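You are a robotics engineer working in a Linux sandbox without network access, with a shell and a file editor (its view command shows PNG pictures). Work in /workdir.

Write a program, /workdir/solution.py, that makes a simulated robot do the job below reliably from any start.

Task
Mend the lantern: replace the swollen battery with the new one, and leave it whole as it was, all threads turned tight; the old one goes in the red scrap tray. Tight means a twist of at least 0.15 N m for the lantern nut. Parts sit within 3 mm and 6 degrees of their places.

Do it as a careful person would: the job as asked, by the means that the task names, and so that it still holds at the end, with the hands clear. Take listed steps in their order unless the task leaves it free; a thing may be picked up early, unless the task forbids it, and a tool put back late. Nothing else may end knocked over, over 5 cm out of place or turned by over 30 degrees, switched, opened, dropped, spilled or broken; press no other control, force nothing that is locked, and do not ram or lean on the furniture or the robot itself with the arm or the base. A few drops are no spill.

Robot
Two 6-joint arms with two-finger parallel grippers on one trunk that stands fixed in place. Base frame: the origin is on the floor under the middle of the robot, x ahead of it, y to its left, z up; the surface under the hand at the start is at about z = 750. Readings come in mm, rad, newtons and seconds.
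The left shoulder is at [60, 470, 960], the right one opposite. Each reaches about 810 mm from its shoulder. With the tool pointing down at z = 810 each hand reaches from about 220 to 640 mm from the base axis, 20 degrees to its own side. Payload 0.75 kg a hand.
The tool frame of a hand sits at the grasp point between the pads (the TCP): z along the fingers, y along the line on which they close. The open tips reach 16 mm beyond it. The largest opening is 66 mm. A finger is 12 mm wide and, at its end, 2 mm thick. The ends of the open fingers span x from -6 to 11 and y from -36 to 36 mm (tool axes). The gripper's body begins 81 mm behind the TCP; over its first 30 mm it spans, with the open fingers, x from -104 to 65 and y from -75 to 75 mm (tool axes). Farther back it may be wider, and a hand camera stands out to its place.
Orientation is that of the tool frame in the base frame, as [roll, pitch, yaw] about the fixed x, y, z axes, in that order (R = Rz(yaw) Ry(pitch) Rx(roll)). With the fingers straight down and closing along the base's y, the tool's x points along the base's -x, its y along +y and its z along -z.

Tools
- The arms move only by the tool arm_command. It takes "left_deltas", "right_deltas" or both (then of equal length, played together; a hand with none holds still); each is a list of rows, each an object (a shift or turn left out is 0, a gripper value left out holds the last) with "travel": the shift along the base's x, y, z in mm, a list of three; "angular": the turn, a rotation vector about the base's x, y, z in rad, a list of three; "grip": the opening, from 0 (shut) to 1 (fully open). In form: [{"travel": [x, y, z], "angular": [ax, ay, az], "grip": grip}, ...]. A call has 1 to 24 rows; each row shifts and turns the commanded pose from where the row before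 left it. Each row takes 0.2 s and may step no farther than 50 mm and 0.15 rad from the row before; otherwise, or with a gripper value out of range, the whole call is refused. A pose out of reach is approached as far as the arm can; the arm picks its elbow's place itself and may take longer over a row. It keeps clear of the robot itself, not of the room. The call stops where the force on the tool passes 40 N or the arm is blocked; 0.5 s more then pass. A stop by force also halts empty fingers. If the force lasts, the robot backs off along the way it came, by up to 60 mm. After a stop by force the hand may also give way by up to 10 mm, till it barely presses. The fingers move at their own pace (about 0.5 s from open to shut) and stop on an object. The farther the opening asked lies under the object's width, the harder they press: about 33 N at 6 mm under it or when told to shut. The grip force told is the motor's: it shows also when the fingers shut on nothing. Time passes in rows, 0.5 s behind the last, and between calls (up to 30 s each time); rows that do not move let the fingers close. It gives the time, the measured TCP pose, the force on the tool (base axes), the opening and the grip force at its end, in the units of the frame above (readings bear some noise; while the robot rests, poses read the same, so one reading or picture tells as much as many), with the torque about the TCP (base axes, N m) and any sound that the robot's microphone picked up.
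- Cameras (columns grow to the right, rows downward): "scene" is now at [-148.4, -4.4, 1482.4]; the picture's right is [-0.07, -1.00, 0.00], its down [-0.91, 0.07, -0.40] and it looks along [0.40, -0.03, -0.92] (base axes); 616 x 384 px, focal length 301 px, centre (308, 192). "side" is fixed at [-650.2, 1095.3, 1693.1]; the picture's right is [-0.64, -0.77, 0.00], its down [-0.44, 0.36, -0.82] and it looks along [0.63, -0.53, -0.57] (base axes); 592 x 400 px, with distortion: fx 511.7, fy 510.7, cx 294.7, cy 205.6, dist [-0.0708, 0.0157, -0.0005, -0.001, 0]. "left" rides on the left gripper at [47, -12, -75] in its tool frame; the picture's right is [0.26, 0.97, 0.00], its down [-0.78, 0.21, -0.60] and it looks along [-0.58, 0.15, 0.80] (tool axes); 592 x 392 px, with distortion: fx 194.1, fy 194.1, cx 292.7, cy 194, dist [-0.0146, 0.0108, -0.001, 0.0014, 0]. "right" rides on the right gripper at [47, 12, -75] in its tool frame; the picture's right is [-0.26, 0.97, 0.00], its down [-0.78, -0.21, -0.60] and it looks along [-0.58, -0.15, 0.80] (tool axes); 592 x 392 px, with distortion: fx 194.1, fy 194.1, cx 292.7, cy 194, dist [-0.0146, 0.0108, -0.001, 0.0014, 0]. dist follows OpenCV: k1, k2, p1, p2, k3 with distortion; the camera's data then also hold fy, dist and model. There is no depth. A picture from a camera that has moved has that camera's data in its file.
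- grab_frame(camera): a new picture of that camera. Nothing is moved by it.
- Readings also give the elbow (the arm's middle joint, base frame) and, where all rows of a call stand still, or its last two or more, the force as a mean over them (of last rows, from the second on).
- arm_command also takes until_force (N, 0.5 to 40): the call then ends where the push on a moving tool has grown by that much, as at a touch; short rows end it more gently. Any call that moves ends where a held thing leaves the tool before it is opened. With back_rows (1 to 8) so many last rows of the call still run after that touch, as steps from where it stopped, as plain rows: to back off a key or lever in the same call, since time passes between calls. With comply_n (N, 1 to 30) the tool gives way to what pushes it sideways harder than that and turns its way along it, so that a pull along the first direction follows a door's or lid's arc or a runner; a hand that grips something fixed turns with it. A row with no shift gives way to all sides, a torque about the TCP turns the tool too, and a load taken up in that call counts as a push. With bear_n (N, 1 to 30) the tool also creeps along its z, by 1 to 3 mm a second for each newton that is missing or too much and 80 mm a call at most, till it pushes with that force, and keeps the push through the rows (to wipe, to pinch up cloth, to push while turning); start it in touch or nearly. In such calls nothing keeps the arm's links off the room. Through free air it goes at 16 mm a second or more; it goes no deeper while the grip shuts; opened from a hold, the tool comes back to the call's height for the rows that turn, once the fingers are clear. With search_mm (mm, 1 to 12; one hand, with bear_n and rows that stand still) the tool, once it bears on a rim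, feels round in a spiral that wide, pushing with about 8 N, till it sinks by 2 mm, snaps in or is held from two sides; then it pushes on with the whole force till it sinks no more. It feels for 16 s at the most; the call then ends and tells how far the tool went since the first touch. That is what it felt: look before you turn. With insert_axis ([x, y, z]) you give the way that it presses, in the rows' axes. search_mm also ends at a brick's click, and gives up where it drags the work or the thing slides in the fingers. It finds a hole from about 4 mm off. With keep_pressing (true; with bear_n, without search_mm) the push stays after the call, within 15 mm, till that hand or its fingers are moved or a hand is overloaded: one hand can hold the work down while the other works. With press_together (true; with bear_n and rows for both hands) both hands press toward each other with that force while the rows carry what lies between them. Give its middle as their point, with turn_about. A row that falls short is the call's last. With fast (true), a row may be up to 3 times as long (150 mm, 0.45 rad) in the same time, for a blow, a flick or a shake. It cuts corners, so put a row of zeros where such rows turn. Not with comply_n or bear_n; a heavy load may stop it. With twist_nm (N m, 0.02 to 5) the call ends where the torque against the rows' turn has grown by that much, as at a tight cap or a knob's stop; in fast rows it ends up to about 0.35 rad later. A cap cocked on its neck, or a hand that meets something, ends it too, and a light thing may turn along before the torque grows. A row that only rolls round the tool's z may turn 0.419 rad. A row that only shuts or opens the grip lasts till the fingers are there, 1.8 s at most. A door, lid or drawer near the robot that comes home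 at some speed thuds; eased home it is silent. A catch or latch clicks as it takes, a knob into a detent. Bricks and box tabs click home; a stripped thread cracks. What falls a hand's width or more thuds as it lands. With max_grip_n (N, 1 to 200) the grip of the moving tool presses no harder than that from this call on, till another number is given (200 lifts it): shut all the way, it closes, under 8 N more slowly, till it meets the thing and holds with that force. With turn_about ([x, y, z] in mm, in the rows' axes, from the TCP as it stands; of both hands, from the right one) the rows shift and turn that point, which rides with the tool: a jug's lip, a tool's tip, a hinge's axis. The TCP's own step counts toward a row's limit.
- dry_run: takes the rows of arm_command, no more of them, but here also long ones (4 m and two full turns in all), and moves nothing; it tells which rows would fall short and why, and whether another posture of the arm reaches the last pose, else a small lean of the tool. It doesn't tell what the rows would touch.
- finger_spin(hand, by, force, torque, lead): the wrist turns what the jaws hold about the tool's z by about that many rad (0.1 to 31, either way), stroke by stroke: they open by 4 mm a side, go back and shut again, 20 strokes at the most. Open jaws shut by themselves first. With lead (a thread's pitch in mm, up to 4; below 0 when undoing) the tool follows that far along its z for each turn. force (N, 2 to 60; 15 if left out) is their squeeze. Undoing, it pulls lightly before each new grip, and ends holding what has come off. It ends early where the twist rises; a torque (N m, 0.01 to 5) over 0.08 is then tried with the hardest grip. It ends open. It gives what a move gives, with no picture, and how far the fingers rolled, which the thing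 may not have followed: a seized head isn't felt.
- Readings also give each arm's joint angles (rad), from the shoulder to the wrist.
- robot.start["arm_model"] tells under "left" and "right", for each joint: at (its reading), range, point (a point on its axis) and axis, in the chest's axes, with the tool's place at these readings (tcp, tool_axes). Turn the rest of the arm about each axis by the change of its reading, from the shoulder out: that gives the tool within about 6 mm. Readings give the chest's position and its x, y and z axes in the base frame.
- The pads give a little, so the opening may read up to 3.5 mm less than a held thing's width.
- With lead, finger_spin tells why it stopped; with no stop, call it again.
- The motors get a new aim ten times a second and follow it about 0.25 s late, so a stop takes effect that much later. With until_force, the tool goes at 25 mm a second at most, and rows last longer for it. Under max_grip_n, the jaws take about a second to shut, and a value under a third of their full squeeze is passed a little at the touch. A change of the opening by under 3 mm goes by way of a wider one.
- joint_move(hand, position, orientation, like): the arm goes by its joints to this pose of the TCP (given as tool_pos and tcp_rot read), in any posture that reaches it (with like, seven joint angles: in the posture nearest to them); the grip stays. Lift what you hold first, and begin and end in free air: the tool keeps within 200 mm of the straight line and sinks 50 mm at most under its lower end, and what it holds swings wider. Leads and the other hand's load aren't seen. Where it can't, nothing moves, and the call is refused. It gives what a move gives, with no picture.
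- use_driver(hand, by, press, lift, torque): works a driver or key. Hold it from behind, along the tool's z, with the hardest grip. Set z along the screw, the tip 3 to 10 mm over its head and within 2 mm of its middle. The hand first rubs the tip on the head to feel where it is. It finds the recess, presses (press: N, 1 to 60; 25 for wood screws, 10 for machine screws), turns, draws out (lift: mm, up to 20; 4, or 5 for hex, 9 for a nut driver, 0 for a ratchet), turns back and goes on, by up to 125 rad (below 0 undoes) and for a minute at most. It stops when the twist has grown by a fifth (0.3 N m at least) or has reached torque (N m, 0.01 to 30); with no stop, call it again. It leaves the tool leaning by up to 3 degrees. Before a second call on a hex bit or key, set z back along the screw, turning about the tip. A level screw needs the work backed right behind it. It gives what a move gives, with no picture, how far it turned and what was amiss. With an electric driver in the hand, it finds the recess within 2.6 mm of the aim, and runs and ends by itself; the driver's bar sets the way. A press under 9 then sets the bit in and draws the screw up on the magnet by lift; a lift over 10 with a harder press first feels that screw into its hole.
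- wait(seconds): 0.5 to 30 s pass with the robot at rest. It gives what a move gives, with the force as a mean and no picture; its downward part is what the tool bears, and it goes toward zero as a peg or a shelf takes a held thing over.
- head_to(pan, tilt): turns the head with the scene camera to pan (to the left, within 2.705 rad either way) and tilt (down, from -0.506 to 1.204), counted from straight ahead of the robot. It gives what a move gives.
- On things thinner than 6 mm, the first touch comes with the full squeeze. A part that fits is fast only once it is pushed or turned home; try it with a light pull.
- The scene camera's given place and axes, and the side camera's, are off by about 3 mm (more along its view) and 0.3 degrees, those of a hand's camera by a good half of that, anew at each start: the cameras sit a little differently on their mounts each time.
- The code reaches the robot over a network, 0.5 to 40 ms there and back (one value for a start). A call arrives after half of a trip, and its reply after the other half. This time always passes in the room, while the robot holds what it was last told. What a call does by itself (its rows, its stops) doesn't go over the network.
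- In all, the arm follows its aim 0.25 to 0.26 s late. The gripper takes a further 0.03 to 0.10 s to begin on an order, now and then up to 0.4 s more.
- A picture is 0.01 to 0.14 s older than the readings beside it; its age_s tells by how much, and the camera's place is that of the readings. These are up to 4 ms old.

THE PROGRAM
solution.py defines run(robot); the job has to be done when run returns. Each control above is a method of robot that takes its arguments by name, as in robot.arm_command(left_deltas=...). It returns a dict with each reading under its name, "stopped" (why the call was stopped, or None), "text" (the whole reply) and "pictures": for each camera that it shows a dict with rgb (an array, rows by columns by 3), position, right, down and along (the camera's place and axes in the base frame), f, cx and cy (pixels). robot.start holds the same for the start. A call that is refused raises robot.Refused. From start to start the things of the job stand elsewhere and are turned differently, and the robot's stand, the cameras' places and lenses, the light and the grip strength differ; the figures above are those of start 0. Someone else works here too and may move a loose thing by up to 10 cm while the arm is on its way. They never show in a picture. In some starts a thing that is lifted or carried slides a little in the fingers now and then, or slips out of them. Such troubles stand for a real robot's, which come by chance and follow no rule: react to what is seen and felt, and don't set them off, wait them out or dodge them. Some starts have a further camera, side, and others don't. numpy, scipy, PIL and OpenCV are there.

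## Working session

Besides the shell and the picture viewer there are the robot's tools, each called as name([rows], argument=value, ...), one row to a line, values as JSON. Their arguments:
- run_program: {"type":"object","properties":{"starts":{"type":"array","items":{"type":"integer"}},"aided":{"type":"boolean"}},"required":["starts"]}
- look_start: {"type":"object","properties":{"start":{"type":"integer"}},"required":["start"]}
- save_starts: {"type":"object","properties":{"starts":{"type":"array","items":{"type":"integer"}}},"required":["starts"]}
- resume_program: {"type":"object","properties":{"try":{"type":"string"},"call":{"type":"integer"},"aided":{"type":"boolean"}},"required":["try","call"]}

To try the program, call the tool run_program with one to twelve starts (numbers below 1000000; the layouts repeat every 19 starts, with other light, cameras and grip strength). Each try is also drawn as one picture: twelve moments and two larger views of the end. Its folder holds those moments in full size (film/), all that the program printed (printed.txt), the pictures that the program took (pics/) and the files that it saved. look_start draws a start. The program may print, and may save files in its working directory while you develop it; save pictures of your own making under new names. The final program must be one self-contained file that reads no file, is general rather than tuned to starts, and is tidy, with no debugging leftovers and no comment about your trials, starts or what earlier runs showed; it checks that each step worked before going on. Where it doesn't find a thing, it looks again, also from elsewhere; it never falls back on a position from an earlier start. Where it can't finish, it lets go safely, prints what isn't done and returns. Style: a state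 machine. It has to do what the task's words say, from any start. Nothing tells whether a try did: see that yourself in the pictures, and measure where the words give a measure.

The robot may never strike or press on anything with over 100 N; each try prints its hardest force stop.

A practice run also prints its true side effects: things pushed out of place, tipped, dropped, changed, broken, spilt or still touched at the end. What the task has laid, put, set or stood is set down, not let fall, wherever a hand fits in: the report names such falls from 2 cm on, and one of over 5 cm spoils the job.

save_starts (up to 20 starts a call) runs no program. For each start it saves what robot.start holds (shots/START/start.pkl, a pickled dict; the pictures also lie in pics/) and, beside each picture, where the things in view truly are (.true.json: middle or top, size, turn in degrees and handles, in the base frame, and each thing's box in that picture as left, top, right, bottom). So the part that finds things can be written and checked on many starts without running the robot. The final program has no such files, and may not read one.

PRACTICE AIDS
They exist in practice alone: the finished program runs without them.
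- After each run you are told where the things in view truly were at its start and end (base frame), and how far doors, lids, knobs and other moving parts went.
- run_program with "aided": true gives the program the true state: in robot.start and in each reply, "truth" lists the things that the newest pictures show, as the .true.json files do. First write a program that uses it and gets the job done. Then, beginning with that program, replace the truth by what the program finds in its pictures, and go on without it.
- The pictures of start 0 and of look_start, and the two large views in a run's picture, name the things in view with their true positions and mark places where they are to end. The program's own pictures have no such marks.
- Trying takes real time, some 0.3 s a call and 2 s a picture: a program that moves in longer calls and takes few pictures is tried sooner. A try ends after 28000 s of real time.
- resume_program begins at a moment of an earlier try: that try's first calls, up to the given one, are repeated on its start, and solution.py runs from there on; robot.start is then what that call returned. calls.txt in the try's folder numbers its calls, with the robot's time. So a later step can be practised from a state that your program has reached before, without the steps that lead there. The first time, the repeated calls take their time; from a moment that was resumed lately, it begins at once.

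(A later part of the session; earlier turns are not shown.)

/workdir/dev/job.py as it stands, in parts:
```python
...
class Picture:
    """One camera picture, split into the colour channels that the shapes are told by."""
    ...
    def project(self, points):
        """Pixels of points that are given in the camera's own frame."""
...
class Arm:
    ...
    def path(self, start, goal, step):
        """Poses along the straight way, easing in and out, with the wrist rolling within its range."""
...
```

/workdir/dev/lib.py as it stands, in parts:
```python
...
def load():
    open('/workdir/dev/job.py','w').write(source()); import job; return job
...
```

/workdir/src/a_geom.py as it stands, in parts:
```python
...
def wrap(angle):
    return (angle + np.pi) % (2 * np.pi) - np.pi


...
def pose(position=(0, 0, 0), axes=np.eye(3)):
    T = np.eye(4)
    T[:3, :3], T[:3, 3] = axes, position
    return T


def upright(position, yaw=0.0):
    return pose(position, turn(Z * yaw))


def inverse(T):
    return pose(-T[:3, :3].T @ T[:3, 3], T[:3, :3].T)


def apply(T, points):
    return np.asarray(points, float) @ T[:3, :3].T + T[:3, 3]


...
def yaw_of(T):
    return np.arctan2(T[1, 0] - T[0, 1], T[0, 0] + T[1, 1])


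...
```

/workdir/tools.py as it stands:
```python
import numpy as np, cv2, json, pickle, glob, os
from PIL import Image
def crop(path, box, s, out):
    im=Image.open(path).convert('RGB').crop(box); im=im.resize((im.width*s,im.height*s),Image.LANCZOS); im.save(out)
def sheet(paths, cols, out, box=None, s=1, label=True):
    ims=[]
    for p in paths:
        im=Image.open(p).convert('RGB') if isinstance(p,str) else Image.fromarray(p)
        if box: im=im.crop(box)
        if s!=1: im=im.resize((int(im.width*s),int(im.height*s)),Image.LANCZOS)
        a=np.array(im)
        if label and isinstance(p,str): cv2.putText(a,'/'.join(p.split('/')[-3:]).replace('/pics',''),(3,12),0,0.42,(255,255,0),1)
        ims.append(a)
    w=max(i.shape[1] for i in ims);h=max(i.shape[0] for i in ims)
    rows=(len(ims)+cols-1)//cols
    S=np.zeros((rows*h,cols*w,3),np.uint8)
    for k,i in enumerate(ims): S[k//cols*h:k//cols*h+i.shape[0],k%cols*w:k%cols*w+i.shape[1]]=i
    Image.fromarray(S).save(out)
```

```bash
cd /workdir; cat src/g_hands.py src/h_job.py
```

```text
# ---------------------------------------------------------------------------------------- handling

PARKS = dict(left=(300.0, 430.0, 1100.0), right=(300.0, -430.0, 1100.0))
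GAZES = ((0.1, 0.95), (0.4, 0.85), (-0.3, 1.05))    # the head's pan and tilt
NEAR = 40.0    # how far above a grip the hand takes its last look
NUDGES = [(0, 0), (0, 0), (1, 0), (-1, 0), (0, 1), (0, -1), (1.5, 1.5), (-1.5, -1.5), (1.5, -1.5), (-1.5, 1.5)]


class Hands:
    """Looking, going, taking and putting down, each with its own check."""

    def __init__(self, robot):
        self.robot, self.world = robot, World()
        self.head = Head(self.world)
        self.arms = self.left, self.right = [Arm(robot, self.world, side) for side in PARKS]
        self.planner = Planner(self.world, self.arms)
        self.seats = {}

    def holder(self, thing):
        return next((arm for arm in self.arms if arm.load is thing), None)

    def study(self, picture, camera, wanted):
        """Updates everything that the picture shows. Returns what was seen."""
        world, seen = self.world, []
        wanted = [thing.parent if thing.parent in world.things else thing for thing in wanted if thing]
        for thing in world.things:
            if not thing.parent and (thing.known or thing in wanted) and (world.board.known or thing is world.board):
                if world.locate(picture, camera, thing, thing in wanted):
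                    seen += thing.family()
        return seen

    def look(self, arm, *wanted):
        picture, world = arm.picture(), self.world
        if arm.views <= 3 and arm.gap > FULL_GAP - 2:
            world.fit(picture, arm.camera, lambda: [(arm.tool, Feature(finger_edges(arm.gap), 'light', -1))])
        for hull in finger_hulls(arm.gap):
            picture.cover(apply(inverse(arm.camera.local()), hull))
        held = []
        if arm.load:
            arm.load.loosen(GRIPPED / 3)
            held = [arm.load] * world.locate(picture, arm.camera, arm.load)
            for solid in arm.load.shape.solids:
                picture.cover(apply(inverse(arm.camera.pose()) @ arm.load.pose(), solid.skin()))
        self.view = picture, arm.camera
        return held + self.study(picture, arm.camera, wanted)

    def gaze(self, pan, tilt, *wanted):
        self.robot.head_to(pan=pan, tilt=tilt)
        picture = Picture(self.robot.grab_frame(camera='scene')['pictures']['scene'])
        self.head.given = picture.given
        self.view = picture, self.head.camera
        return self.study(picture, self.head.camera, wanted)

    def find(self, *things):
        """Looks with the head, then with the hands from several sides, until all these things are seen."""
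        missing = list(things)
        for pan, tilt in GAZES:
            if missing:
                for arm in self.arms:
                    self.park(arm)
                seen = self.gaze(pan, tilt, *missing)
                missing = [thing for thing in missing if thing not in seen]
        for arm, side, yaw in ((self.left, 60, 0), (self.right, -90, 0), (self.left, 110, -1.2), (self.right, -150, 1.2)):
            if missing and self.world.board.known and not arm.load:
                seen = self.overview(arm, side, yaw, *missing)
                missing = [thing for thing in missing if thing not in seen]
        if missing:
            raise Setback('not found: ' + ', '.join(thing.name for thing in missing))

    def overview(self, arm, side, yaw, *wanted):
        """Looks at the board from high above."""
        goal = pose(self.world.board.pose()[:3, 3] + (-50, side, 270), turn(Z * yaw) @ DOWN)
        self.cross(arm, arm.in_reach(goal), FULL_GAP)
        arm.line(arm.in_reach(goal))
        return self.look(arm, self.world.board, *wanted)

    def park(self, arm):
        if not arm.parked:
            here, goal = arm.pose(), pose(PARKS[arm.side], DOWN)
            arm.line(raised(here, max(0, goal[2, 3] - here[2, 3])))
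            arm.line(goal, 40)
            arm.rest_at(PARKS[arm.side])

    def cross(self, arm, goal, gap=None):
        """Goes up and across until it is over the goal, with the other arm out of the way."""
        self.park(self.left if arm is self.right else self.right)
        up, over = self.planner.route(arm, goal, gap or arm.gap)
        if up[2, 3] > arm.pose()[2, 3] + 3:
            arm.line(raised(arm.pose(), up[2, 3] - arm.pose()[2, 3]), 20, free=False)
        arm.line(over, gap=gap)

    def follow(self, arm, goal, wanted, must_see=True):
        """Looks again and returns the goal, unless it has changed too much to just follow it."""
        before = goal()
        if wanted not in self.look(arm, wanted) + [None] and must_see:
            wanted.doubtful = True
            raise Setback(f'the {wanted.name} is not where it was')
        if apart(before, goal()) > 18 or np.linalg.norm(turn_of(before @ inverse(goal()))) > 0.35:
            raise Setback('the goal has moved')
        return goal()

    def travel(self, arm, goal, wanted, gap=None):
        self.cross(arm, goal(), gap)
        if not arm.is_at(goal(), 8, 15):
            arm.line(self.follow(arm, goal, wanted, must_see=False))

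    def align(self, arm, goal, wanted, level):
        """Looks and corrects until the tool is this near to the goal."""
        for _ in range(4):
            aim = self.follow(arm, goal, wanted)
            was_near = arm.is_at(aim, 4 * level, 6)
            arm.settle(aim, level)
            if was_near:
                return

    def lower(self, arm, goal, start, end):
        """Goes down in short stages until the end, or until it is held up. Returns its height over the goal."""
        for lift in np.linspace(start, end, int((start - end) / 6) + 2)[1:]:
            arm.line(raised(goal, lift), 4, free=False)
            height = arm.pose()[2, 3] - goal[2, 3]
            if height > lift + 4:
                break
        return height

    def reach_round(self, arm, thing, hold):
        """Brings the open fingers round a thing."""
        def goal(lift=0.0):
            return raised(thing.pose() @ hold, lift)

        self.travel(arm, lambda: goal(NEAR), thing, thing.shape.grip.opening)
        self.align(arm, lambda: goal(NEAR), thing, 1.5)
        arm.line(goal(22), 10)
        if self.lower(arm, goal(), 22, 0) > 4.5:
            raise Setback(f'the fingers were held up over the {thing.name}')
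        self.align(arm, goal, thing, 1.0)

    def close_on(self, arm, thing):
        arm.grip(0)
        if abs(arm.gap - thing.shape.grip.width) > 4:
            thing.doubtful = True
            raise Setback(f'the fingers closed to {arm.gap} mm on the {thing.name}')
        if thing.parent:
            thing.parent.loosen(SLIDING / 3)

    def take(self, arm, thing, hold):
        rise = self.place_of(thing).rise
        self.reach_round(arm, thing, hold)
        self.close_on(arm, thing)
        self.lift(arm, thing, rise)

    def lift(self, arm, thing, rise):
        parent = thing.parent
        thing.hand_over(arm.tool, GRIPPED)
        arm.load = thing
        arm.line(raised(arm.pose(), rise), 8, free=False)
        if parent:
            parent.loosen(SLIDING / 2)
        if thing not in self.look(arm) or abs(arm.gap - thing.shape.grip.width) > 4:
            raise Setback(f'the {thing.name} is not well in hand')

    def place_of(self, thing):
        return Place(thing.local(), thing.parent, self.seats[thing].rise if thing.parent is self.world.base else 20)

    def seat(self, arm, place):
        """Lowers the load until it rests on its place. Where it is held up, it lifts and tries anew."""
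        thing, lift, level = arm.load, place.rise, 0.6 if place.parent is self.world.base else 2.5

        def goal(lift=0.0, nudge=(0, 0)):
            return shifted(pose_of(place), (*nudge, lift)) @ inverse(thing.local())

        self.travel(arm, lambda: goal(lift), place.parent)
        for nudge in NUDGES:
            self.align(arm, lambda: goal(lift, nudge), place.parent, level)
            if self.planner.judge(thing, place.parent, slack=6)(arm, inverse(thing.local()), place) == np.inf:
                raise Setback(f'the place for the {thing.name} is no longer free')
            self.lower(arm, goal(0, nudge), lift, -10)
            if place.parent:
                place.parent.loosen(SLIDING / 3)
            self.look(arm, place.parent)
            height = thing.pose()[2, 3] - pose_of(place)[2, 3]
            if height < 2.5:
                return
            lift = min(height + 6, place.rise)
            arm.line(raised(arm.pose(), lift - height), 4, free=False)
        raise Setback(f'the {thing.name} does not go into its place')

    def let_go(self, arm, place):
        thing, here = arm.load, arm.load.pose()
        arm.send(arm.bear())
        arm.grip(thing.shape.grip.opening)
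        arm.load = None
        if place.parent is self.world.base:
            thing.put(place.local, SEATED * 3, place.parent)
        else:
            here = upright((*here[:2, 3], pose_of(place)[2, 3]), yaw_of(here))
            thing.put(inverse(place.parent.pose()) @ here if place.parent else here, SLIDING / 2, place.parent)

    def put_down(self, arm, place):
        thing = arm.load
        self.seat(arm, place)
        self.let_go(arm, place)
        arm.line(raised(arm.pose(), NEAR), 10, free=False)
        if thing not in self.look(arm, thing):
            thing.doubtful = True
            raise Setback(f'the {thing.name} is not where it was put')

    def carry(self, thing, places, onward=None):
        """Takes a thing to one of the places that `places()` offers. Tells whether any could be reached."""
        arm = self.holder(thing)
        if not arm:
            move = places() and self.planner.move(thing, self.planner.holds(thing, [self.place_of(thing)]), places(), onward)
            if not move:
                return False
            arm = move.arm
            self.take(arm, thing, move.hold)
        move = places() and self.planner.move(thing, [(0, arm, inverse(thing.local()))], places(), onward)
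        if move:
            self.put_down(arm, move.place)
        return bool(move)

    def set_aside(self, thing, *later, onward=None):
        """Stands a thing on a free spot of the board, leaving room for the later ones if it can."""
        if not any(self.carry(thing, lambda: self.planner.spots(thing, spared), onward) for spared in (later, ())):
            raise Setback(f'no arm can bring the {thing.name} to a free spot')

    def deliver(self, thing, places):
        """Takes a thing to one of these places, by way of a spot on the board where one grip can't do it."""
        for _ in range(3):
            if self.carry(thing, lambda: places):
                return
            self.set_aside(thing, onward=self.planner.holds(thing, [place for _, place in places[:16]]))
        raise Setback(f'no arm can bring the {thing.name} to its place')


# ----------------------------------------------------------------------------------------- the job

PITCH = 1.0
NUT_SEAT = 142.0    # the height of the tight nut's foot on the base
SETBACKS = 6    # for each state


class Job(Hands):
    """The state machine. Each state checks its own result and returns the next one."""

    def __init__(self, robot):
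        super().__init__(robot)
        world = self.world
        for thing, height, free in ((world.deck, RIM, ROD_TIP), (world.globe, 74.0, ROD_TIP), (world.nut, NUT_SEAT, ROD_TIP)):
            self.seats[thing] = Place(upright(Z * height), world.base, free + 7 - height)
            thing.put(upright(Z * height), SEATED, world.base)
        self.turned = 0.0

    def run(self, state=None):
        state, setbacks, shaken = state or self.survey, Counter(), False
        while state:
            try:
                if shaken:
                    self.recover()
                shaken, state = False, state()
            except (Setback, self.robot.Refused) as setback:
                print(f'{state.__name__}: {setback}')
                shaken = True
                setbacks[state.__name__] += 1
                if setbacks[state.__name__] > SETBACKS:
                    return self.give_up(state)
        print('The lantern is mended.')

    def recover(self):
        """Frees the hands, finds out what they still hold and looks for what has gone astray."""
        for arm in self.arms:
            if not arm.parked:
                arm.send(arm.bear())
                thing = arm.load
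                if thing and abs(arm.gap - thing.shape.grip.width) > 4:
                    arm.load, thing.doubtful = None, True
                    thing.put(upright((*thing.pose()[:2, 3], FLOOR), yaw_of(thing.pose())), SLIDING)
                if not arm.load:
                    arm.grip(min(arm.gap + 12, FULL_GAP))
                    arm.line(raised(arm.pose(), max(0, FLOOR + 200 - arm.pose()[2, 3])), 15, free=False)
        doubtful = [thing for thing in self.world.things if thing.doubtful]
        self.find(*doubtful)
        for thing in doubtful:
            thing.doubtful = False

    def give_up(self, state):
        print(f'Not done: {state.__name__} and what follows it.')

    def seats_for(self, thing):
        seat = self.seats[thing]
        yaws = [0] if thing.shape.period else ALL_ROUND
        return [(0, seat._replace(local=seat.local @ upright((0, 0, 0), yaw))) for yaw in yaws]

    # States

    def survey(self):
        world = self.world
        for arm in (self.right, self.left):
            self.park(arm)
        self.find(world.board, world.tray, world.base)
        if world.new not in self.overview(self.left, 60, 0, world.base, world.new):
            self.find(world.new)
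        return self.unscrew_nut

    def unscrew_nut(self):
        world = self.world
        nut, base = world.nut, world.base
        if nut.parent is base:
            arm, low, high = self.wrench()
            self.reach_round(arm, nut, hold_of(nut, low - yaw_of(nut.pose())))
            while True:
                self.close_on(arm, nut)
                self.stroke(arm, high - low, 10)
                if self.turned > 5 * 2 * np.pi and not self.nut_holds(arm):
                    break
                if self.turned > 12 * 2 * np.pi:
                    raise Setback('the nut does not come off')
                self.regrip(arm, low)
        self.set_aside(nut, world.old, world.deck, world.globe)
        return self.remove_globe

    def remove_globe(self):
        self.set_aside(self.world.globe, self.world.old, self.world.deck)
        return self.remove_deck

    def remove_deck(self):
        self.set_aside(self.world.deck, self.world.old)
        return self.find_old_battery

    def find_old_battery(self):
        """Notes how the old battery stands in the base, which is how the new one has to stand."""
        world = self.world
        arm = next(arm for arm in self.arms if not arm.parked)
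        self.travel(arm, lambda: arm.in_reach(pose(world.base.pose()[:3, 3] + (-25, 0, 190), DOWN)), world.base, FULL_GAP)
        self.look(arm, world.base)
        scores = []
        for x in (-27, 27):
            for yaw in (0, np.pi):
                saved = world.save()
                world.old.put(upright((x, 0, 5), yaw), SEATED * 3, world.base)
                scores.append((world.fit(*self.view, lambda: world.outline(*self.view, [world.old]))[0], x, yaw))
                world.restore(saved)
        score, x, yaw = max(scores)
        if score < 0.5:
            raise Setback('the old battery is not to be seen')
        self.seats[world.old] = self.seats[world.new] = Place(upright((x, 0, 5), yaw), world.base, LIP + 3)
        world.old.put(upright((x, 0, 5), yaw), SEATED * 3, world.base)
        return self.scrap_old_battery

    def scrap_old_battery(self):
        world = self.world
        places = [(np.hypot(x, y) / 20, Place(upright((x, y, 4), yaw), world.tray, 40))
                  for x in (0, -18, 18) for y in (0, -18, 18) for yaw in ALL_ROUND]
        self.deliver(world.old, places)
        return self.fit_new_battery

    def fit_new_battery(self):
        self.deliver(self.world.new, self.seats_for(self.world.new))
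        return self.fit_deck

    def fit_deck(self):
        self.deliver(self.world.deck, self.seats_for(self.world.deck))
        return self.fit_globe

    def fit_globe(self):
        self.deliver(self.world.globe, self.seats_for(self.world.globe))
        return self.start_nut

    def start_nut(self):
        nut, base = self.world.nut, self.world.base
        arm, low, high = self.wrench()
        if not self.holder(nut):
            holds = [hold for _, by, hold in self.planner.holds(nut, [self.place_of(nut)]) if by is arm]
            self.take(arm, nut, holds[0])
        for _ in range(4):
            yaw = yaw_of(pose(axes=turn(Z * high) @ DOWN) @ nut.local()) - yaw_of(base.pose())
            place = Place(upright(Z * (ROD_TIP - 0.7), yaw), base, 8)
            self.seat(arm, place)
            arm.load, self.turned = None, 0.0
            nut.put(place.local, SEATED * 2, base)
            self.stroke(arm, low - high, 4)
            if self.nut_holds(arm):
                self.regrip(arm, high)
                return self.screw_nut
        raise Setback('the nut does not catch the thread')

    def screw_nut(self):
        nut = self.world.nut
        arm, low, high = self.wrench()
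        while self.turned > -4.6 * 2 * np.pi:
            self.close_on(arm, nut)
            self.stroke(arm, low - high, 6)
            self.regrip(arm, high)
        return self.tighten_nut

    def tighten_nut(self):
        return None

    # The nut

    def wrench(self):
        """The arm that can turn the nut, and the yaws between which it can."""
        top = self.world.base.pose()[:3, 3] + Z * (ROD_TIP + NUT.grip.height + 3)
        arm = min(self.arms, key=lambda arm: np.linalg.norm(arm.wrist(pose(top, DOWN))))
        sweep = self.planner.sweep(arm, top - Z * 10)
        if np.linalg.norm(arm.wrist(pose(top, DOWN))) > REACH + 3 or not sweep:
            raise Setback('no arm can turn the nut')
        return arm, *sweep

    def stroke(self, arm, angle, force, rate=0.41, **options):
        """Turns the gripped nut while pressing on it, which keeps the lantern from turning along."""
        nut, before = self.world.nut, arm.tool.angles[5]
        arm.send(arm.bear(force) + [dict(travel=[0, 0, 0])] + arm.roll(angle, rate), **options)
        angle = np.copysign(arm.tool.angles[5] - before, angle)
        self.turned += angle
        if nut.parent is self.world.base:
            nut.put(raised(nut.local(), PITCH * angle / (2 * np.pi)), SEATED * [1, 1, 0, 1, 1, 2], nut.parent)
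        self.world.base.loosen(SLIDING / 3)
        stopped = arm.stopped
        arm.send(arm.bear())
        return stopped

    def regrip(self, arm, yaw):
        nut = self.world.nut
        arm.grip(NUT.grip.opening)
        arm.send(arm.roll(yaw - sum(arm.heading(arm.pose()))))
        self.align(arm, lambda: pose(nut.pose()[:3, 3] + Z * NUT.grip.height, turn(Z * yaw) @ DOWN), nut, 1.0)

    def nut_holds(self, arm):
        """Lifts the gripped nut a little and tells whether the lantern comes along. If so, sets it down again."""
        nut, base = self.world.nut, self.world.base
        start, seat, stand = arm.pose(), nut.local(), base.pose()
        nut.hand_over(arm.tool, GRIPPED / 2)
        arm.load = nut
        arm.line(raised(start, 14), 4, free=False)
        risen = arm.pose()[2, 3] - start[2, 3]
        base.put(raised(stand, risen / 2), [0.02, 0.02, 0.03, 1.5, 1.5, 5])
        self.look(arm)
        holds = base.pose()[2, 3] - FLOOR > risen / 2
        base.put(stand, SLIDING / 2)
        if holds:
            self.lower(arm, start, risen, -2)
            arm.send(arm.bear())
            arm.load = None
            nut.put(seat, SEATED * 2, base)
        return holds


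def run(robot):
    Job(robot).run()
```

```bash
cd /workdir; cat dev/hooks.py dev/lib.py dev/mk.py dev/ed.py dev/lg.sh dev/ov.py; ls dev
```

```text
"""development hooks: logging, overlays, checkpoints"""
import pickle,os,sys,time,traceback,io
import numpy as np, cv2
from lib import overlay
np.set_printoptions(linewidth=200,suppress=True,precision=1)
class Proxy:
    def __init__(s,robot,n=0,log=None): s._r=robot; s.n=n; s.start=robot.start; s.Refused=robot.Refused; s.truth={}; s.t=0; s.rgb=None; s.last=None; s.f=log
    def __getattr__(s,k):
        f=getattr(s._r,k)
        def call(**kw):
            s.n+=1; r=f(**kw); s.t=r.get('time',s.t)
            if k=='grab_frame':
                s.truth={t['name']:t for t in r.get('truth',[])}; s.rgb=r['pictures'][kw['camera']]['rgb']; s.pic=r['pictures'][kw['camera']]
            else: s.last=r
            if r.get('stopped') or r.get('sound'): print(f'   #{s.n} {k} STOP/SOUND',r.get('stopped'),r.get('sound'),file=s.f,flush=True)
            return r
        return call
def install(J,robot,resume=None,first=None,verbose=True,images=True):
    shapes={n:getattr(J,n) for n in 'BOARD TRAY BASE DECK GLOBE NUT NEW OLD'.split()}
    log=open('log.txt','w'); px=Proxy(robot,log=log)
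    def say(*a): print(f'#{px.n} t{px.t:.0f}',*a,file=log,flush=True)
    class P(pickle.Pickler):
        def persistent_id(s,o):
            if o is px: return 'robot'
            for n,v in shapes.items():
                if o is v: return n
    class U(pickle.Unpickler):
        def persistent_load(s,i): return px if i=='robot' else shapes[i]
        def find_class(s,m,n): return getattr(J,n) if hasattr(J,n) and m in('job','solution','__main__',J.__name__) else super().find_class(m,n)
    def desc(T): return f"{T[:3,3]} y{np.degrees(J.yaw_of(T)):.1f} t{np.degrees(np.arccos(min(1,abs(T[2,2])))):.1f}"
    def tell(job,things):
        out=[]
        for t in things:
            tr=px.truth.get({'repair board':'blue repair board','scrap tray':'red scrap tray'}.get(t.name,t.name)); T=t.pose()
            if not tr or 'centre' not in tr: out.append(t.name.split()[-1][:5]+'?'); continue
            h=dict(base=74.5,deck=39,globe=34,nut=8,battery=32,board=-1.5,tray=15)[t.name.split()[-1]]
            per=t.shape.period; d=np.degrees(J.wrap((J.yaw_of(T)-np.radians(tr['yaw']))*2*np.pi/per)*per/2/np.pi) if per else 0
            out.append(f"{t.name.split()[-1][:5] if 'batt' not in t.name else t.name[:3]}{J.apply(T,[0,0,h])-tr['centre']}{d:.0f}"+(f" tilt{tr['tilt']}/{np.degrees(np.arccos(min(1,T[2,2]))):.0f}" if tr['tilt'] or T[2,2]<.9995 else ''))
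        return ' '.join(out)
    def wrap_(cls,name,after):
        f=getattr(cls,name)
        def g(s,*a,**k):
            t0=time.process_time(); r=f(s,*a,**k); after(s,r,time.process_time()-t0,*a,**k); return r
        g.__name__=name; setattr(cls,name,g)
    def uncovered(job,arm):
        p=J.Picture(px.pic)
        for h in J.finger_hulls(arm.gap) if arm else (): p.cover(J.apply(J.inverse(arm.camera.local()),h))
        return p
    def seen(job,r,dt,*a,**k):
        arm=a[0] if isinstance(a[0],J.Arm) else None
        say('  look',arm.side[0]+' '+desc(arm.pose()@J.pose(axes=J.DOWN))+f' g{arm.gap}' if arm else 'head',f'{dt:.1f}s |',tell(job,r))
        with open('views.pkl','ab') as o: pickle.dump(dict(n=px.n,cam=job.view[1].pose(),pic={k:v for k,v in px.pic.items() if k!='rgb'},jpg=cv2.imencode('.png',np.asarray(px.rgb))[1],things={t.name:t.pose() for t in job.world.things if t.known},truth=px.truth,tool=arm and arm.pose(),gap=arm and arm.gap),o)
        if images:
            os.makedirs('ov',exist_ok=True); cv2.imwrite(f'ov/{px.n:04d}.jpg',overlay(J,job.world,uncovered(job,arm),job.view[1],px.rgb,2,f'{px.n}')[...,::-1],[1,88])
    wrap_(J.Hands,'look',seen); wrap_(J.Hands,'gaze',seen)
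    def lined(arm,r,dt,goal,*a,**k):
        T=arm.pose()
        if verbose: say('    line',arm.side[0],goal[:3,3],'err',T[:3,3]-goal[:3,3],(J.turn_of(T@J.inverse(goal))*1000).round(),'F',px.last[arm.side+'_force'])
    wrap_(J.Arm,'line',lined)
    wrap_(J.Arm,'grip',lambda arm,r,dt,g: say('    grip',g,'->',arm.gap))
    wrap_(J.Planner,'move',lambda s,r,dt,th,*a,**k: say('  plan',th.name,r and (r.arm.side,f'lean {np.arcsin(-r.hold[2,0]):.2f}',desc(J.pose_of(r.place))),f'{dt:.1f}s'))
    wrap_(J.Hands,'lower',lambda s,r,dt,arm,g,a,b: say(f'  lower {a:.1f}..{b:.1f} -> {r:.1f}'))
    wrap_(J.Job,'stroke',lambda s,r,dt,arm,*a,**k: say('  stroke',np.round(a,2).tolist(),k,f'turns {s.turned/6.283:.2f} nutz {(J.inverse(s.world.base.pose())@s.world.nut.pose())[2,3]:.1f} yaw {np.degrees(J.yaw_of(s.world.base.pose())):.1f}',r))
    wrap_(J.Job,'nut_holds',lambda s,r,dt,*a: say('  nut_holds',r))
    import inspect,re
    src=inspect.getsource(J.Job) if J.__name__=='job' else None
    states=re.findall(r'return self\.(\w+)\n',src)+['survey'] if src else []
    for name in set(states):
        def mk(name,f):
            def g(s):
                say('STATE',name); v=s.__dict__.pop('view',None)
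                with open(f'ck_{px.n:04d}_{name}.pkl','wb') as o: P(o).dump((px.n,name,s))
                s.view=v
                try: return f(s)
                except Exception as e: say('SETBACK',name,repr(e)); raise
            g.__name__=name; return g
        if callable(getattr(J.Job,name,None)): setattr(J.Job,name,mk(name,getattr(J.Job,name)))
    px.say=say; px.desc=desc
    if resume:
        px.n,name,job=U(open(resume,'rb')).load(); return job,getattr(job,first or name),px
    return J.Job(px),None,px
import glob,os,sys,pickle,json
sys.path.insert(0,'/workdir'); sys.path.insert(0,'/workdir/dev')
def source(): return ''.join(open(f).read() for f in sorted(glob.glob('/workdir/src/?_*.py')))
def load():
    open('/workdir/dev/job.py','w').write(source()); import job; return job
def overlay(J,w,p,cam,rgb,s=2,text=''):
    import cv2,numpy as np
    im=cv2.resize(np.ascontiguousarray(np.asarray(rgb)[...,:3]),None,fx=s,fy=s,interpolation=cv2.INTER_CUBIC)
    for t,f in w.outline(p,cam,[t for t in w.things if t.known]):
        rows,Jm,off,found,reach,st=w.measure(p,cam,t,f,0)
        uv,_=p.trace(J.moved(J.inverse(cam.pose())@t.pose(),f.edges))
        for q,o,fo,k in zip(uv,off,found,st):
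            c=(255,255,0) if fo and abs(o)<.6+f.blur and k else (255,140,0) if fo and abs(o)<.6+f.blur else (255,0,255)
            cv2.circle(im,tuple(int(v) for v in np.round((q+.5)*s-.5)),1,c,-1)
    cv2.putText(im,text,(4,18),0,.55,(255,255,255),3); cv2.putText(im,text,(4,18),0,.55,(0,0,0),1)
    return im
import sys
from lib import *
load()
extra=sys.argv[1] if len(sys.argv)>1 else ''
open('/workdir/solution.py','w').write(f'''import sys
sys.path.insert(0,'/workdir/dev')
import job as J, hooks
def run(robot):
    job,state,px=hooks.install(J,robot,{extra})
    job.run(state)
''')
import os
os.chdir('/workdir/src')
def sub(f,a,b,n=1):
    import glob
    f=glob.glob(f+'_*.py')[0]; s=open(f).read(); assert s.count(a)>=1,(f,a); assert n==0 or s.count(a)==n,(f,a,s.count(a)); open(f,'w').write(s.replace(a,b))
def between(f,a,b,new):
    import glob
    f=glob.glob(f+'_*.py')[0]; s=open(f).read(); i=s.index(a); j=s.index(b,i+1) if b else len(s); open(f,'w').write(s[:i]+new+s[j:])
#!/bin/bash
# lg.sh run from to [pattern to drop]
awk -F'[# ]' -v a=$2 -v b=$3 '($2>=a && $2<=b) || (/STOP/ && $5>=a && $5<=b)' /workdir/runs/$1/log.txt | grep -Ev "${4:-  line}" | sed -E 's/tray(\[[^]]*\]-?[0-9]+|\?) //; s/  +/ /g; s/\[ /[/g; s/\. /  /g; s/  +/ /g; s/ [0-9.]+s \|/|/' | cut -c1-${W:-190}
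import sys,glob; sys.path.insert(0,'/workdir')
from tools import sheet
from PIL import Image; import numpy as np
a=sys.argv[1:]; ims=[]; run=None; cols=2; s=.62; box=None
for x in a:
    if '_' in x: run=glob.glob(f'/workdir/runs/{x}')[0]
    elif x[0]=='c': cols=int(x[1:])
    elif x[0]=='s': s=float(x[1:])
    elif x[0]=='b': box=tuple(map(int,x[1:].split(',')))
    else: ims.append(np.array(Image.open(f'{run}/ov/{int(x):04d}.jpg')))
sheet(ims,cols,'/workdir/v/a.png',s=s,box=box)
__pycache__
bundle.py
ed.py
ex.py
fing.py
fit1.py
hooks.py
j1.py
j2.py
j3.py
j4.py
job.py
kin.py
lay.py
lg.sh
lib.py
mk.py
ov.py
sweep.pkl
t_col.py
t_dbg.py
t_plan.py
t_scene.py
t_sweep.py
vis.py
```

```bash
cd /workdir; for r in 009_start14 009_start15; do echo == $r; grep -n STATE runs/$r/log.txt | head -8; n=$(grep -m1 'STATE find_old' runs/$r/log.txt | sed 's/#\([0-9]*\).*/\1/'); dev/lg.sh $r $n $((n+75)); done
```

```text
== 009_start14
1:#0 t0 STATE survey
10:#11 t17 STATE unscrew_nut
147:#158 t190 STATE remove_globe
182:#189 t229 STATE remove_deck
220:#223 t267 STATE find_old_battery
224:#226 t271 STATE scrap_old_battery
271:#265 t323 STATE scrap_old_battery
278:#268 t326 STATE scrap_old_battery
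#223 t267 look l [488.1 181.5 869.6] y-1.8 t23.1 g38.0| board[10.8 -0.7 0.5]1 base[11.6 -1.7 0.5]1 deck[9 -0.6 0 ]1 nut[8.7 0.1 -0 ]0
#223 t267 STATE find_old_battery
#226 t271 look l [441.5 62.3 947.3] y0.0 t0.2 g66.0| board[10.8 -0.7 0.5]1 base[11.6 -1.5 0.5]1 deck[9.7 0.7 0 ]0 globe[8.2 -2.1 0 ]0 nut[11.1 1.2 -0 ]0 new[11.8 -1.2 0 ]1
#226 t271 STATE scrap_old_battery
#226 t271 plan swollen battery None 0.0s
#226 t271 plan swollen battery ('left', 'lean 0.20', '[391.3 -23.1 756 ] y-1.8 t0.0') 1.1s
#228 t277 look l [472 91.6 949.2] y-103.8 t11.2 g42.9| base[11.6 -1.4 0.5]1 swo[10.2 -0.2 -0.1]1 deck[9.6 0.4 0 ]1 nut[10.4 0.9 -0 ]0 new[11.9 -1.2 0 ]1
#230 t279 look l [474.1 90.6 868 ] y-104.3 t11.2 g42.9| board[10.8 -0.6 0.5]1 base[11.5 -1.4 0.5]1 swo[10 -0.4 0 ]1 deck[9.5 0.4 0 ]1 nut[9.9 0.9 -0 ]0 new[11.9 -1.1 0 ]1
#237 t287 lower 22.0..0.0 -> 0.2
#238 t287 look l [474.2 91.4 828 ] y-104.3 t11.3 g42.9| board[10.8 -0.6 0.5]1 base[11.6 -1.6 0.5]1 swo[10.1 -0.7 -0.1]1 deck[9.5 0.4 0 ]1 nut[9.9 0.9 -0 ]0 new[11.9 -1.1 0 ]1
#240 t289 grip 0 -> 33.3
#242 t292 look l [473.3 92.9 882.1] y-103.7 t11.0 g33.3| swo[11.1 -0.5 -1.1]2 tilt2/3 board[10.8 -0.6 0.5]1 base[11.1 -1.9 0.5]1 deck[9.4 0.4 0 ]1 nut[9.8 0.9 -0 ]0 new[11.9 -1.1 0 ]1
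#242 t292 plan swollen battery ('left', 'lean 0.24', '[391.3 -23.1 756 ] y-1.8 t0.0') 0.7s
#245 t299 look l [384.7 -12.8 988.5] y-2.2 t13.8 g33.3| swo[11.6 -1.4 -1.6]2 tilt2/2 board[10.8 -0.6 0.5]1 base[11.3 -1.8 0.5]1 deck[9.4 0.5 0 ]1 globe[8.2 -2.1 0 ]0 new[11.9 -1.1 0 ]1
#247 t301 look l [386.8 -23.8 839.9] y-2.9 t11.3 g33.3| swo[13.2 -1.5 -2.1]2 tilt1/1 board[10.8 -0.6 0.5]1 base[11 -0.7 0.5]1 globe[8.2 -2 0 ]0 new[11.8 -1.1 0 ]1
#257 t313 lower 20.0..-10.0 -> -1.3
#258 t313 look l [388.4 -23.5 822.2] y-2.8 t11.9 g33.3| swo[13 -1.7 -1.7]2 tilt1/0 board[10.8 -0.6 0.5]1 base[11.2 -0.8 0.5]1 new[11.8 -1.1 0 ]1
#260 t315 grip 43 -> 43.2
#262 t317 look l [389.1 -23.1 865.5] y-3.3 t11.9 g43.2| board[10.8 -0.7 0.5]1 base[13.5 -0.3 0.5]1 deck[9.4 0.4 0 ]1 globe[8.1 -2.1 0 ]0 new[11.7 -1.2 0 ]1 swo[95.2 -38.9 0 ]102
#262 t317 plan swollen battery None 0.0s
#262 t317 plan swollen battery None 0.0s
#262 t317 plan swollen battery None 0.0s
#262 t317 SETBACK scrap_old_battery Setback('no arm can bring the swollen battery to a free spot')
#264 t321 grip 55.2 -> 55.1
#265 t323 STATE scrap_old_battery
#265 t323 plan swollen battery None 0.0s
#265 t323 plan swollen battery None 0.0s
#265 t323 plan swollen battery None 0.0s
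#265 t323 SETBACK scrap_old_battery Setback('no arm can bring the swollen battery to a free spot')
#267 t325 grip 66.0 -> 66.0
#268 t326 STATE scrap_old_battery
#268 t326 plan swollen battery None 0.0s
#268 t326 plan swollen battery None 0.0s
#268 t326 plan swollen battery None 0.0s
#268 t326 SETBACK scrap_old_battery Setback('no arm can bring the swollen battery to a free spot')
#270 t328 grip 66.0 -> 66.0
#271 t329 STATE scrap_old_battery
#271 t329 plan swollen battery None 0.0s
#271 t329 plan swollen battery None 0.0s
#271 t329 plan swollen battery None 0.0s
#271 t329 SETBACK scrap_old_battery Setback('no arm can bring the swollen battery to a free spot')
#273 t331 grip 66.0 -> 66.0
#274 t332 STATE scrap_old_battery
#274 t332 plan swollen battery None 0.0s
#274 t332 plan swollen battery None 0.0s
#274 t332 plan swollen battery None 0.0s
#274 t332 SETBACK scrap_old_battery Setback('no arm can bring the swollen battery to a free spot')
#276 t334 grip 66.0 -> 66.0
#277 t334 STATE scrap_old_battery
#277 t334 plan swollen battery None 0.0s
#277 t334 plan swollen battery None 0.0s
#277 t334 plan swollen battery None 0.0s
#277 t334 SETBACK scrap_old_battery Setback('no arm can bring the swollen battery to a free spot')
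#279 t336 grip 66.0 -> 66.0
#280 t337 STATE scrap_old_battery
#280 t337 plan swollen battery None 0.0s
#280 t337 plan swollen battery None 0.0s
#280 t337 plan swollen battery None 0.0s
#280 t337 SETBACK scrap_old_battery Setback('no arm can bring the swollen battery to a free spot')
== 009_start15
1:#0 t0 STATE survey
10:#11 t15 STATE unscrew_nut
96:#107 t147 STATE remove_globe
133:#140 t186 STATE remove_deck
168:#171 t221 STATE find_old_battery
172:#174 t225 STATE scrap_old_battery
221:#218 t289 STATE scrap_old_battery
228:#221 t292 STATE scrap_old_battery
#171 t221 look l [326 264.2 867.3] y-0.7 t23.9 g38.0| board[8.5 -4.9 0.5]0 base[11.9 -7.8 0.5]-0 deck[8.6 -4.9 -0 ]-0 nut[8.6 -5 0 ]0
#171 t221 STATE find_old_battery
#174 t225 look l [341 118.1 944.7] y-0.4 t0.1 g66.0| board[8.5 -4.9 0.5]0 base[10.1 -4.3 0.5]-0 deck[8.6 -4.8 -0 ]-0 globe[8.6 -4.8 0 ]0 nut[11.2 -3.3 0 ]0 new[9.3 -5.6 0 ]-1
#174 t225 STATE scrap_old_battery
#174 t225 plan swollen battery None 0.0s
#174 t225 plan swollen battery ('left', 'lean 0.20', '[304.9 26.8 756 ] y-44.8 t0.0') 0.8s
#176 t230 look l [356.3 146.8 945.3] y-73.9 t11.5 g43.0| board[8.5 -4.9 0.5]0 base[10 -4.7 0.5]-0 swo[8.4 -5.2 0 ]-0 globe[8.7 -4.8 0 ]0
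#178 t231 look l [355.2 146.6 866.6] y-74.4 t11.2 g43.0| board[8.5 -4.9 0.5]0 base[9.9 -4.8 0.5]-0 swo[8.4 -5.3 -0.1]-0 globe[8.7 -4.8 0 ]0 new[9.1 -5.8 0 ]-1
#187 t242 lower 22.0..0.0 -> 1.5
#188 t242 look l [355.5 145.6 829.1] y-74.6 t11.4 g43.0| board[8.5 -4.9 0.5]0 base[9.8 -4.9 0.5]-0 swo[8.4 -5.4 0 ]-0 globe[8.7 -4.8 0 ]0 new[9 -5.8 0 ]-1
#189 t244 grip 0 -> 33.2
#191 t246 look l [355.9 146.9 884.9] y-74.5 t10.7 g33.2| swo[8.2 -7 -2.4]2 tilt1/1 board[8.5 -4.9 0.5]0 base[9.5 -5.5 0.5]-0 globe[8.7 -4.8 0 ]0
#191 t246 plan swollen battery ('left', 'lean 0.19', '[304.9 26.8 756 ] y-44.8 t0.0') 0.9s
#194 t252 look l [302.2 27.3 991.1] y-47.6 t10.7 g33.2| swo[10.2 -7.8 -2.9]1 tilt2/1 board[8.5 -4.9 0.5]0 base[9.6 -5.1 0.5]-0 globe[8.6 -4.7 0 ]0 nut[8.4 -5.4 0 ]0 new[9 -5.8 0 ]-1
#196 t254 look l [300.1 30.5 847.2] y-46.9 t11.2 g33.2| swo[10.1 -7.2 -3.1]2 tilt1/0 board[8.5 -4.9 0.5]0 base[12.5 -4.4 0.5]-0 new[8.9 -5.7 0 ]-0
#203 t263 lower 20.0..-10.0 -> -2.4
#204 t263 look l [301.7 26.5 824.4] y-46.9 t12.0 g33.2| swo[10.1 -7.7 -2.7]2 tilt1/0 board[8.5 -4.9 0.5]0 base[12.8 -4.4 0.5]-0 new[8.9 -5.7 0 ]-0
#206 t265 grip 43 -> 43.2
#208 t267 look l [302.5 25.9 863.7] y-46.7 t12.0 g43.2| board[8.6 -5.1 0.5]0 base[12.2 -4 0.5]0 new[9.3 -6 0 ]-0 swo[8.7 -5.8 -0 ]1
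#208 t267 plan swollen battery ('right', 'lean 0.20', '[455.5 -171.8 754 ] y-152.0 t0.0') 0.0s
#213 t281 look r [291.1 -25.7 1092.9] y137.9 t7.8 g43.0| base[10.1 -3.5 0.5]-0 deck[8.6 -5.1 -0 ]-0 globe[8.7 -5 0 ]0 nut[8.4 -5.5 0 ]0 new[8.9 -5.9 0 ]-0 swo[8.4 -5.7 -0 ]1
#215 t284 look r [303.9 28.6 859.5] y133.8 t11.7 g43.0| board[8.6 -5.1 0.5]0 base[9 -1.9 0.5]0 globe[8.7 -4.9 0 ]0 new[9 -5.9 0 ]-0 swo[47 -52.9 0 ]-71
#215 t284 SETBACK scrap_old_battery Setback('the goal has moved')
#217 t287 grip 55.0 -> 55.0
#218 t289 STATE scrap_old_battery
#218 t289 plan swollen battery None 0.0s
#218 t289 plan swollen battery None 0.0s
#218 t289 plan swollen battery None 0.0s
#218 t289 SETBACK scrap_old_battery Setback('no arm can bring the swollen battery to a free spot')
#220 t291 grip 66.0 -> 66.0
#221 t292 STATE scrap_old_battery
#221 t292 plan swollen battery None 0.0s
#221 t292 plan swollen battery None 0.0s
#221 t292 plan swollen battery None 0.0s
#221 t292 SETBACK scrap_old_battery Setback('no arm can bring the swollen battery to a free spot')
#223 t294 grip 66.0 -> 66.0
#224 t295 STATE scrap_old_battery
#224 t295 plan swollen battery None 0.0s
#224 t295 plan swollen battery None 0.0s
#224 t295 plan swollen battery None 0.0s
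#224 t295 SETBACK scrap_old_battery Setback('no arm can bring the swollen battery to a free spot')
#226 t297 grip 66.0 -> 66.0
#227 t298 STATE scrap_old_battery
#227 t298 plan swollen battery None 0.0s
#227 t298 plan swollen battery None 0.0s
#227 t298 plan swollen battery None 0.0s
#227 t298 SETBACK scrap_old_battery Setback('no arm can bring the swollen battery to a free spot')
#229 t300 grip 66.0 -> 66.0
#230 t300 STATE scrap_old_battery
#230 t300 plan swollen battery None 0.0s
#230 t300 plan swollen battery None 0.0s
#230 t300 plan swollen battery None 0.0s
#230 t300 SETBACK scrap_old_battery Setback('no arm can bring the swollen battery to a free spot')
#232 t302 grip 66.0 -> 66.0
#233 t303 STATE scrap_old_battery
#233 t303 plan swollen battery None 0.0s
#233 t303 plan swollen battery None 0.0s
#233 t303 plan swollen battery None 0.0s
#233 t303 SETBACK scrap_old_battery Setback('no arm can bring the swollen battery to a free spot')
```

```bash
cd /workdir; python dev/ov.py 009_start14 242 258 262 009_start15 204 208 215 c2 s.62
```

```text
(no output)
```

View /workdir/v/a.png

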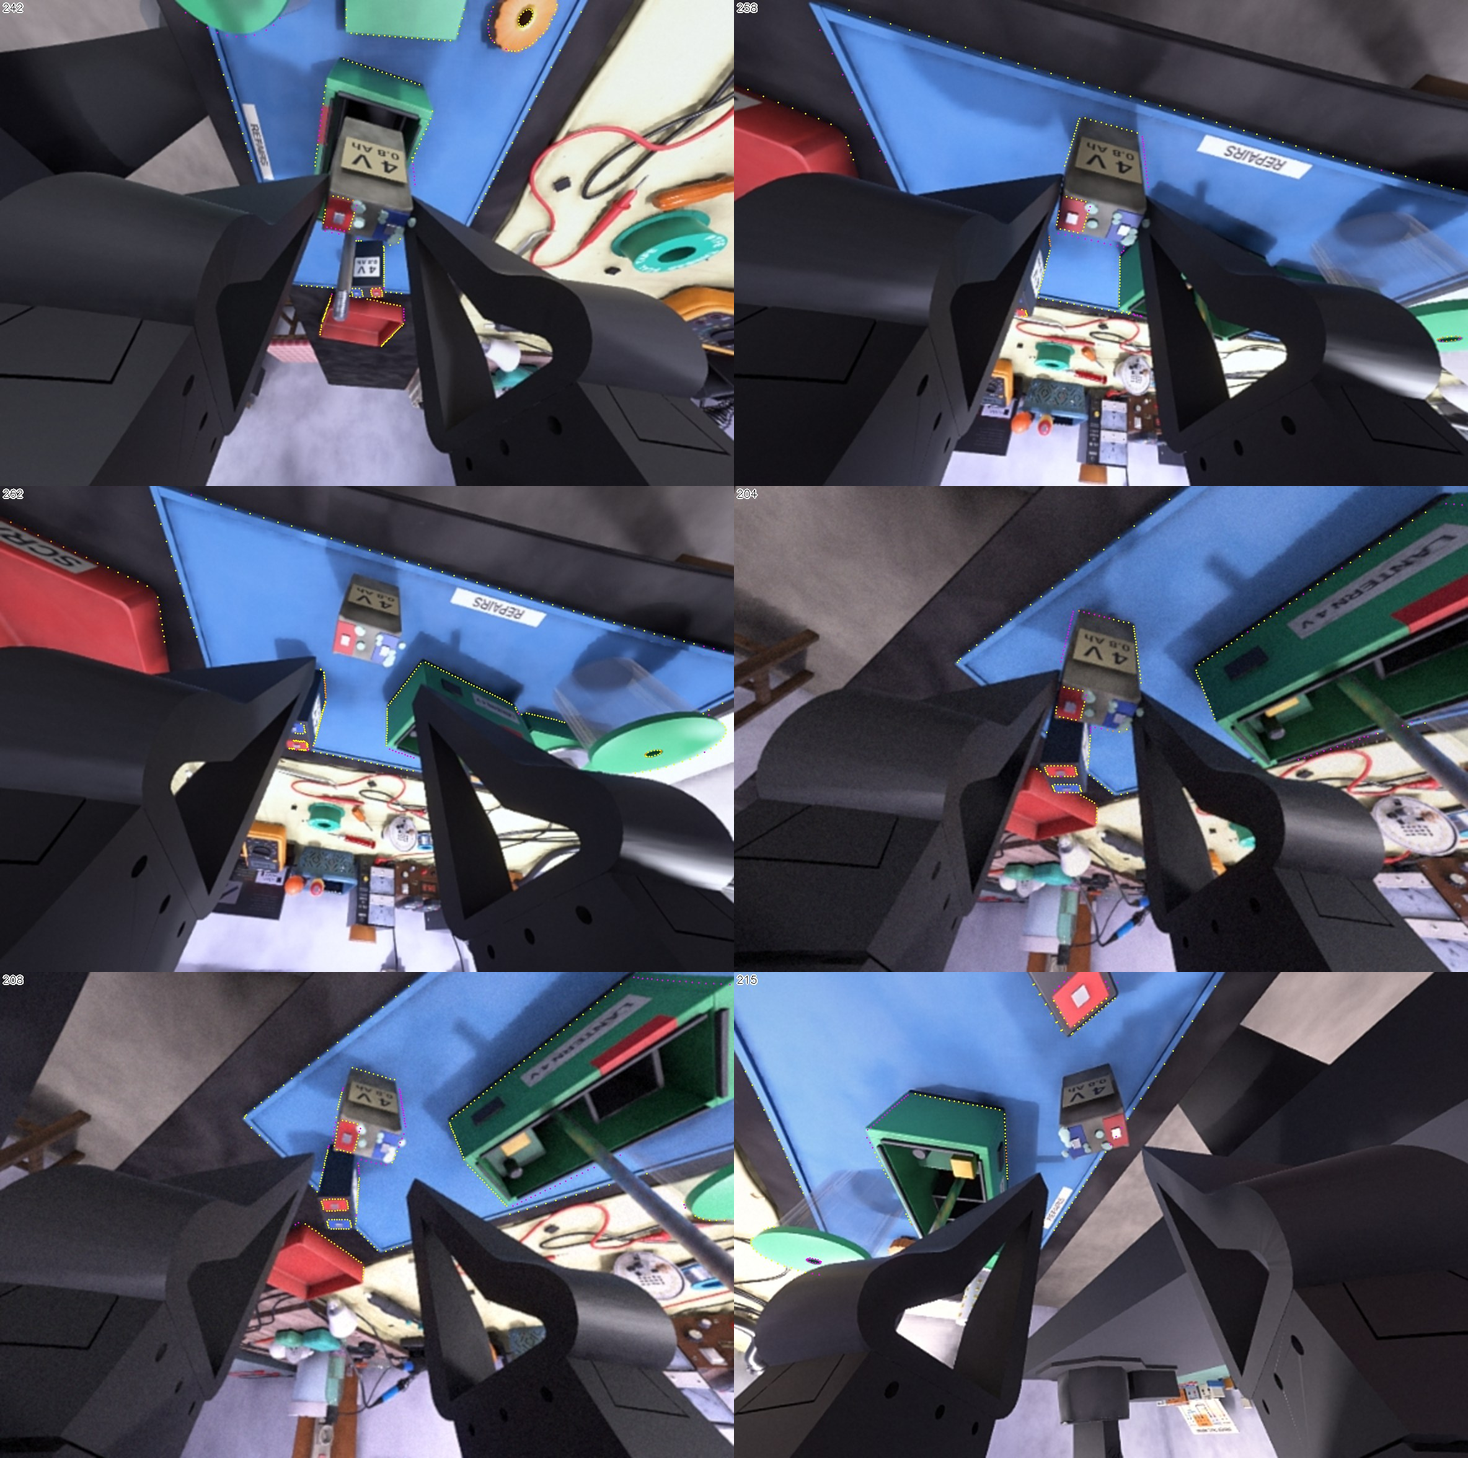

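```bash
cd /workdir/dev; cat > vw.py <<'E'
import pickle,numpy as np,cv2,glob
from lib import load
J=load()
def views(run):
    out=[]
    with open(f'/workdir/runs/{run}/views.pkl','rb') as f:
        while True:
            try: out.append(pickle.load(f))
            except EOFError: return out
def rgb(v): return cv2.imdecode(v['jpg'],1)
def pic(v): return J.Picture(dict(v['pic'],rgb=rgb(v)))
def rect(v,T,o,u,w,ur,wr,s=6):
    """picture warped onto plane o+a*u+b*w of frame T"""
    a,b=np.meshgrid(np.arange(ur[0],ur[1],1/s),np.arange(wr[1],wr[0],-1/s))
    P=np.array(o)+a[...,None]*u+b[...,None]*w
    px=pic(v).project(J.apply(J.inverse(v['cam'])@T,P))
    im=cv2.remap(rgb(v),px.astype(np.float32),None,cv2.INTER_CUBIC)
    for k in range(int(np.ceil(ur[0]/10))*10,ur[1],10): im[::6,int((k-ur[0])*s)]=(255,255,0) if k else (255,0,255)
    for k in range(int(np.ceil(wr[0]/10))*10,wr[1],10): im[min(int((wr[1]-k)*s),len(im)-1),::6]=(255,255,0) if k else (255,0,255)
    cv2.putText(im,str(v['n']),(2,12),0,.45,(255,255,255),1)
    return im
H=dict(base=74.5,deck=39,globe=34,nut=8,battery=32,board=-1.5,tray=15)
def gauge(v):
    """estimate = G @ truth, from the board"""
    tr=v['truth'].get('blue repair board'); T=v['things']['repair board']
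    if not tr: return None
    A=J.upright(tr['centre'],np.radians(tr['yaw']))@J.pose((0,0,1.5)); 
    if abs(J.wrap(J.yaw_of(A)-J.yaw_of(T)))>2: A=A@J.upright((0,0,0),np.pi)
    G=T@J.inverse(A); G[2,3]=0
    return G
def true(v,name):
    tr=v['truth'].get(name); G=gauge(v)
    if not tr or G is None or 'centre' not in tr: return None
    return G@J.upright(tr['centre'],np.radians(tr['yaw']))@J.pose((0,0,-H[name.split()[-1]]))
E
cat > t1.py <<'E'
from vw import *
import sys; sys.path.insert(0,'/workdir')
from tools import sheet
X,Y,Z=np.eye(3)
ims=[]
for name,lst in (('swollen battery',[('009_start14',258),('009_start14',262),('009_start15',204),('009_start15',208),('009_start15',215)]),('new battery',None)):
    if lst is None:
        V=views('009_start0'); c=[]
        for v in V:
            T=true(v,name)
            if T is not None and T[2,3]<757:
                e=J.apply(J.inverse(T),v['cam'][:3,3]); c.append((abs(e[0])/np.linalg.norm(e-Z*30)**2,v['n']))
        lst=[('009_start0',n) for _,n in sorted(c)[::-1][:5]]
    row=[];row2=[]
    for run,n in lst:
        v=[v for v in views(run) if v['n']==n][0]; T=true(v,name); e=J.apply(J.inverse(T),v['cam'][:3,3]); sg=np.sign(e[0]); print(name,n,e.round(),v['truth'][name].get('size'))
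        row.append(np.vstack([rect(v,T,Z*62,Y*sg,-X*sg,(-24,24),(-16,16),5),rect(v,T,X*sg*(12.5 if 'sw' in name else 11),Y*sg,Z,(-24,24),(-5,68),5)]))
    ims.append(np.hstack(row))
cv2.imwrite('/workdir/v/a.png',np.vstack(ims)[...,::-1])
E
OMP_NUM_THREADS=1 python t1.py
```

```text
swollen battery 258 [-63. -11. 128.] [22.0, 34.0, 64.0]
swollen battery 262 [-62.  -8. 172.] [22.0, 34.0, 64.0]
swollen battery 204 [-66. -14. 132.] [22.0, 34.0, 64.0]
swollen battery 208 [-66. -15. 171.] [22.0, 34.0, 64.0]
swollen battery 215 [ 61.  -9. 168.] [22.0, 34.0, 64.0]
new battery 204 [ 60.  16. 114.] [22.0, 34.0, 64.0]
new battery 102 [-138.   69.   94.] [22.0, 34.0, 64.0]
new battery 95 [-138.   68.  115.] [22.0, 34.0, 64.0]
new battery 220 [-62. -15. 133.] [22.0, 34.0, 64.0]
new battery 133 [-173.   25.  141.] [22.0, 34.0, 64.0]
```

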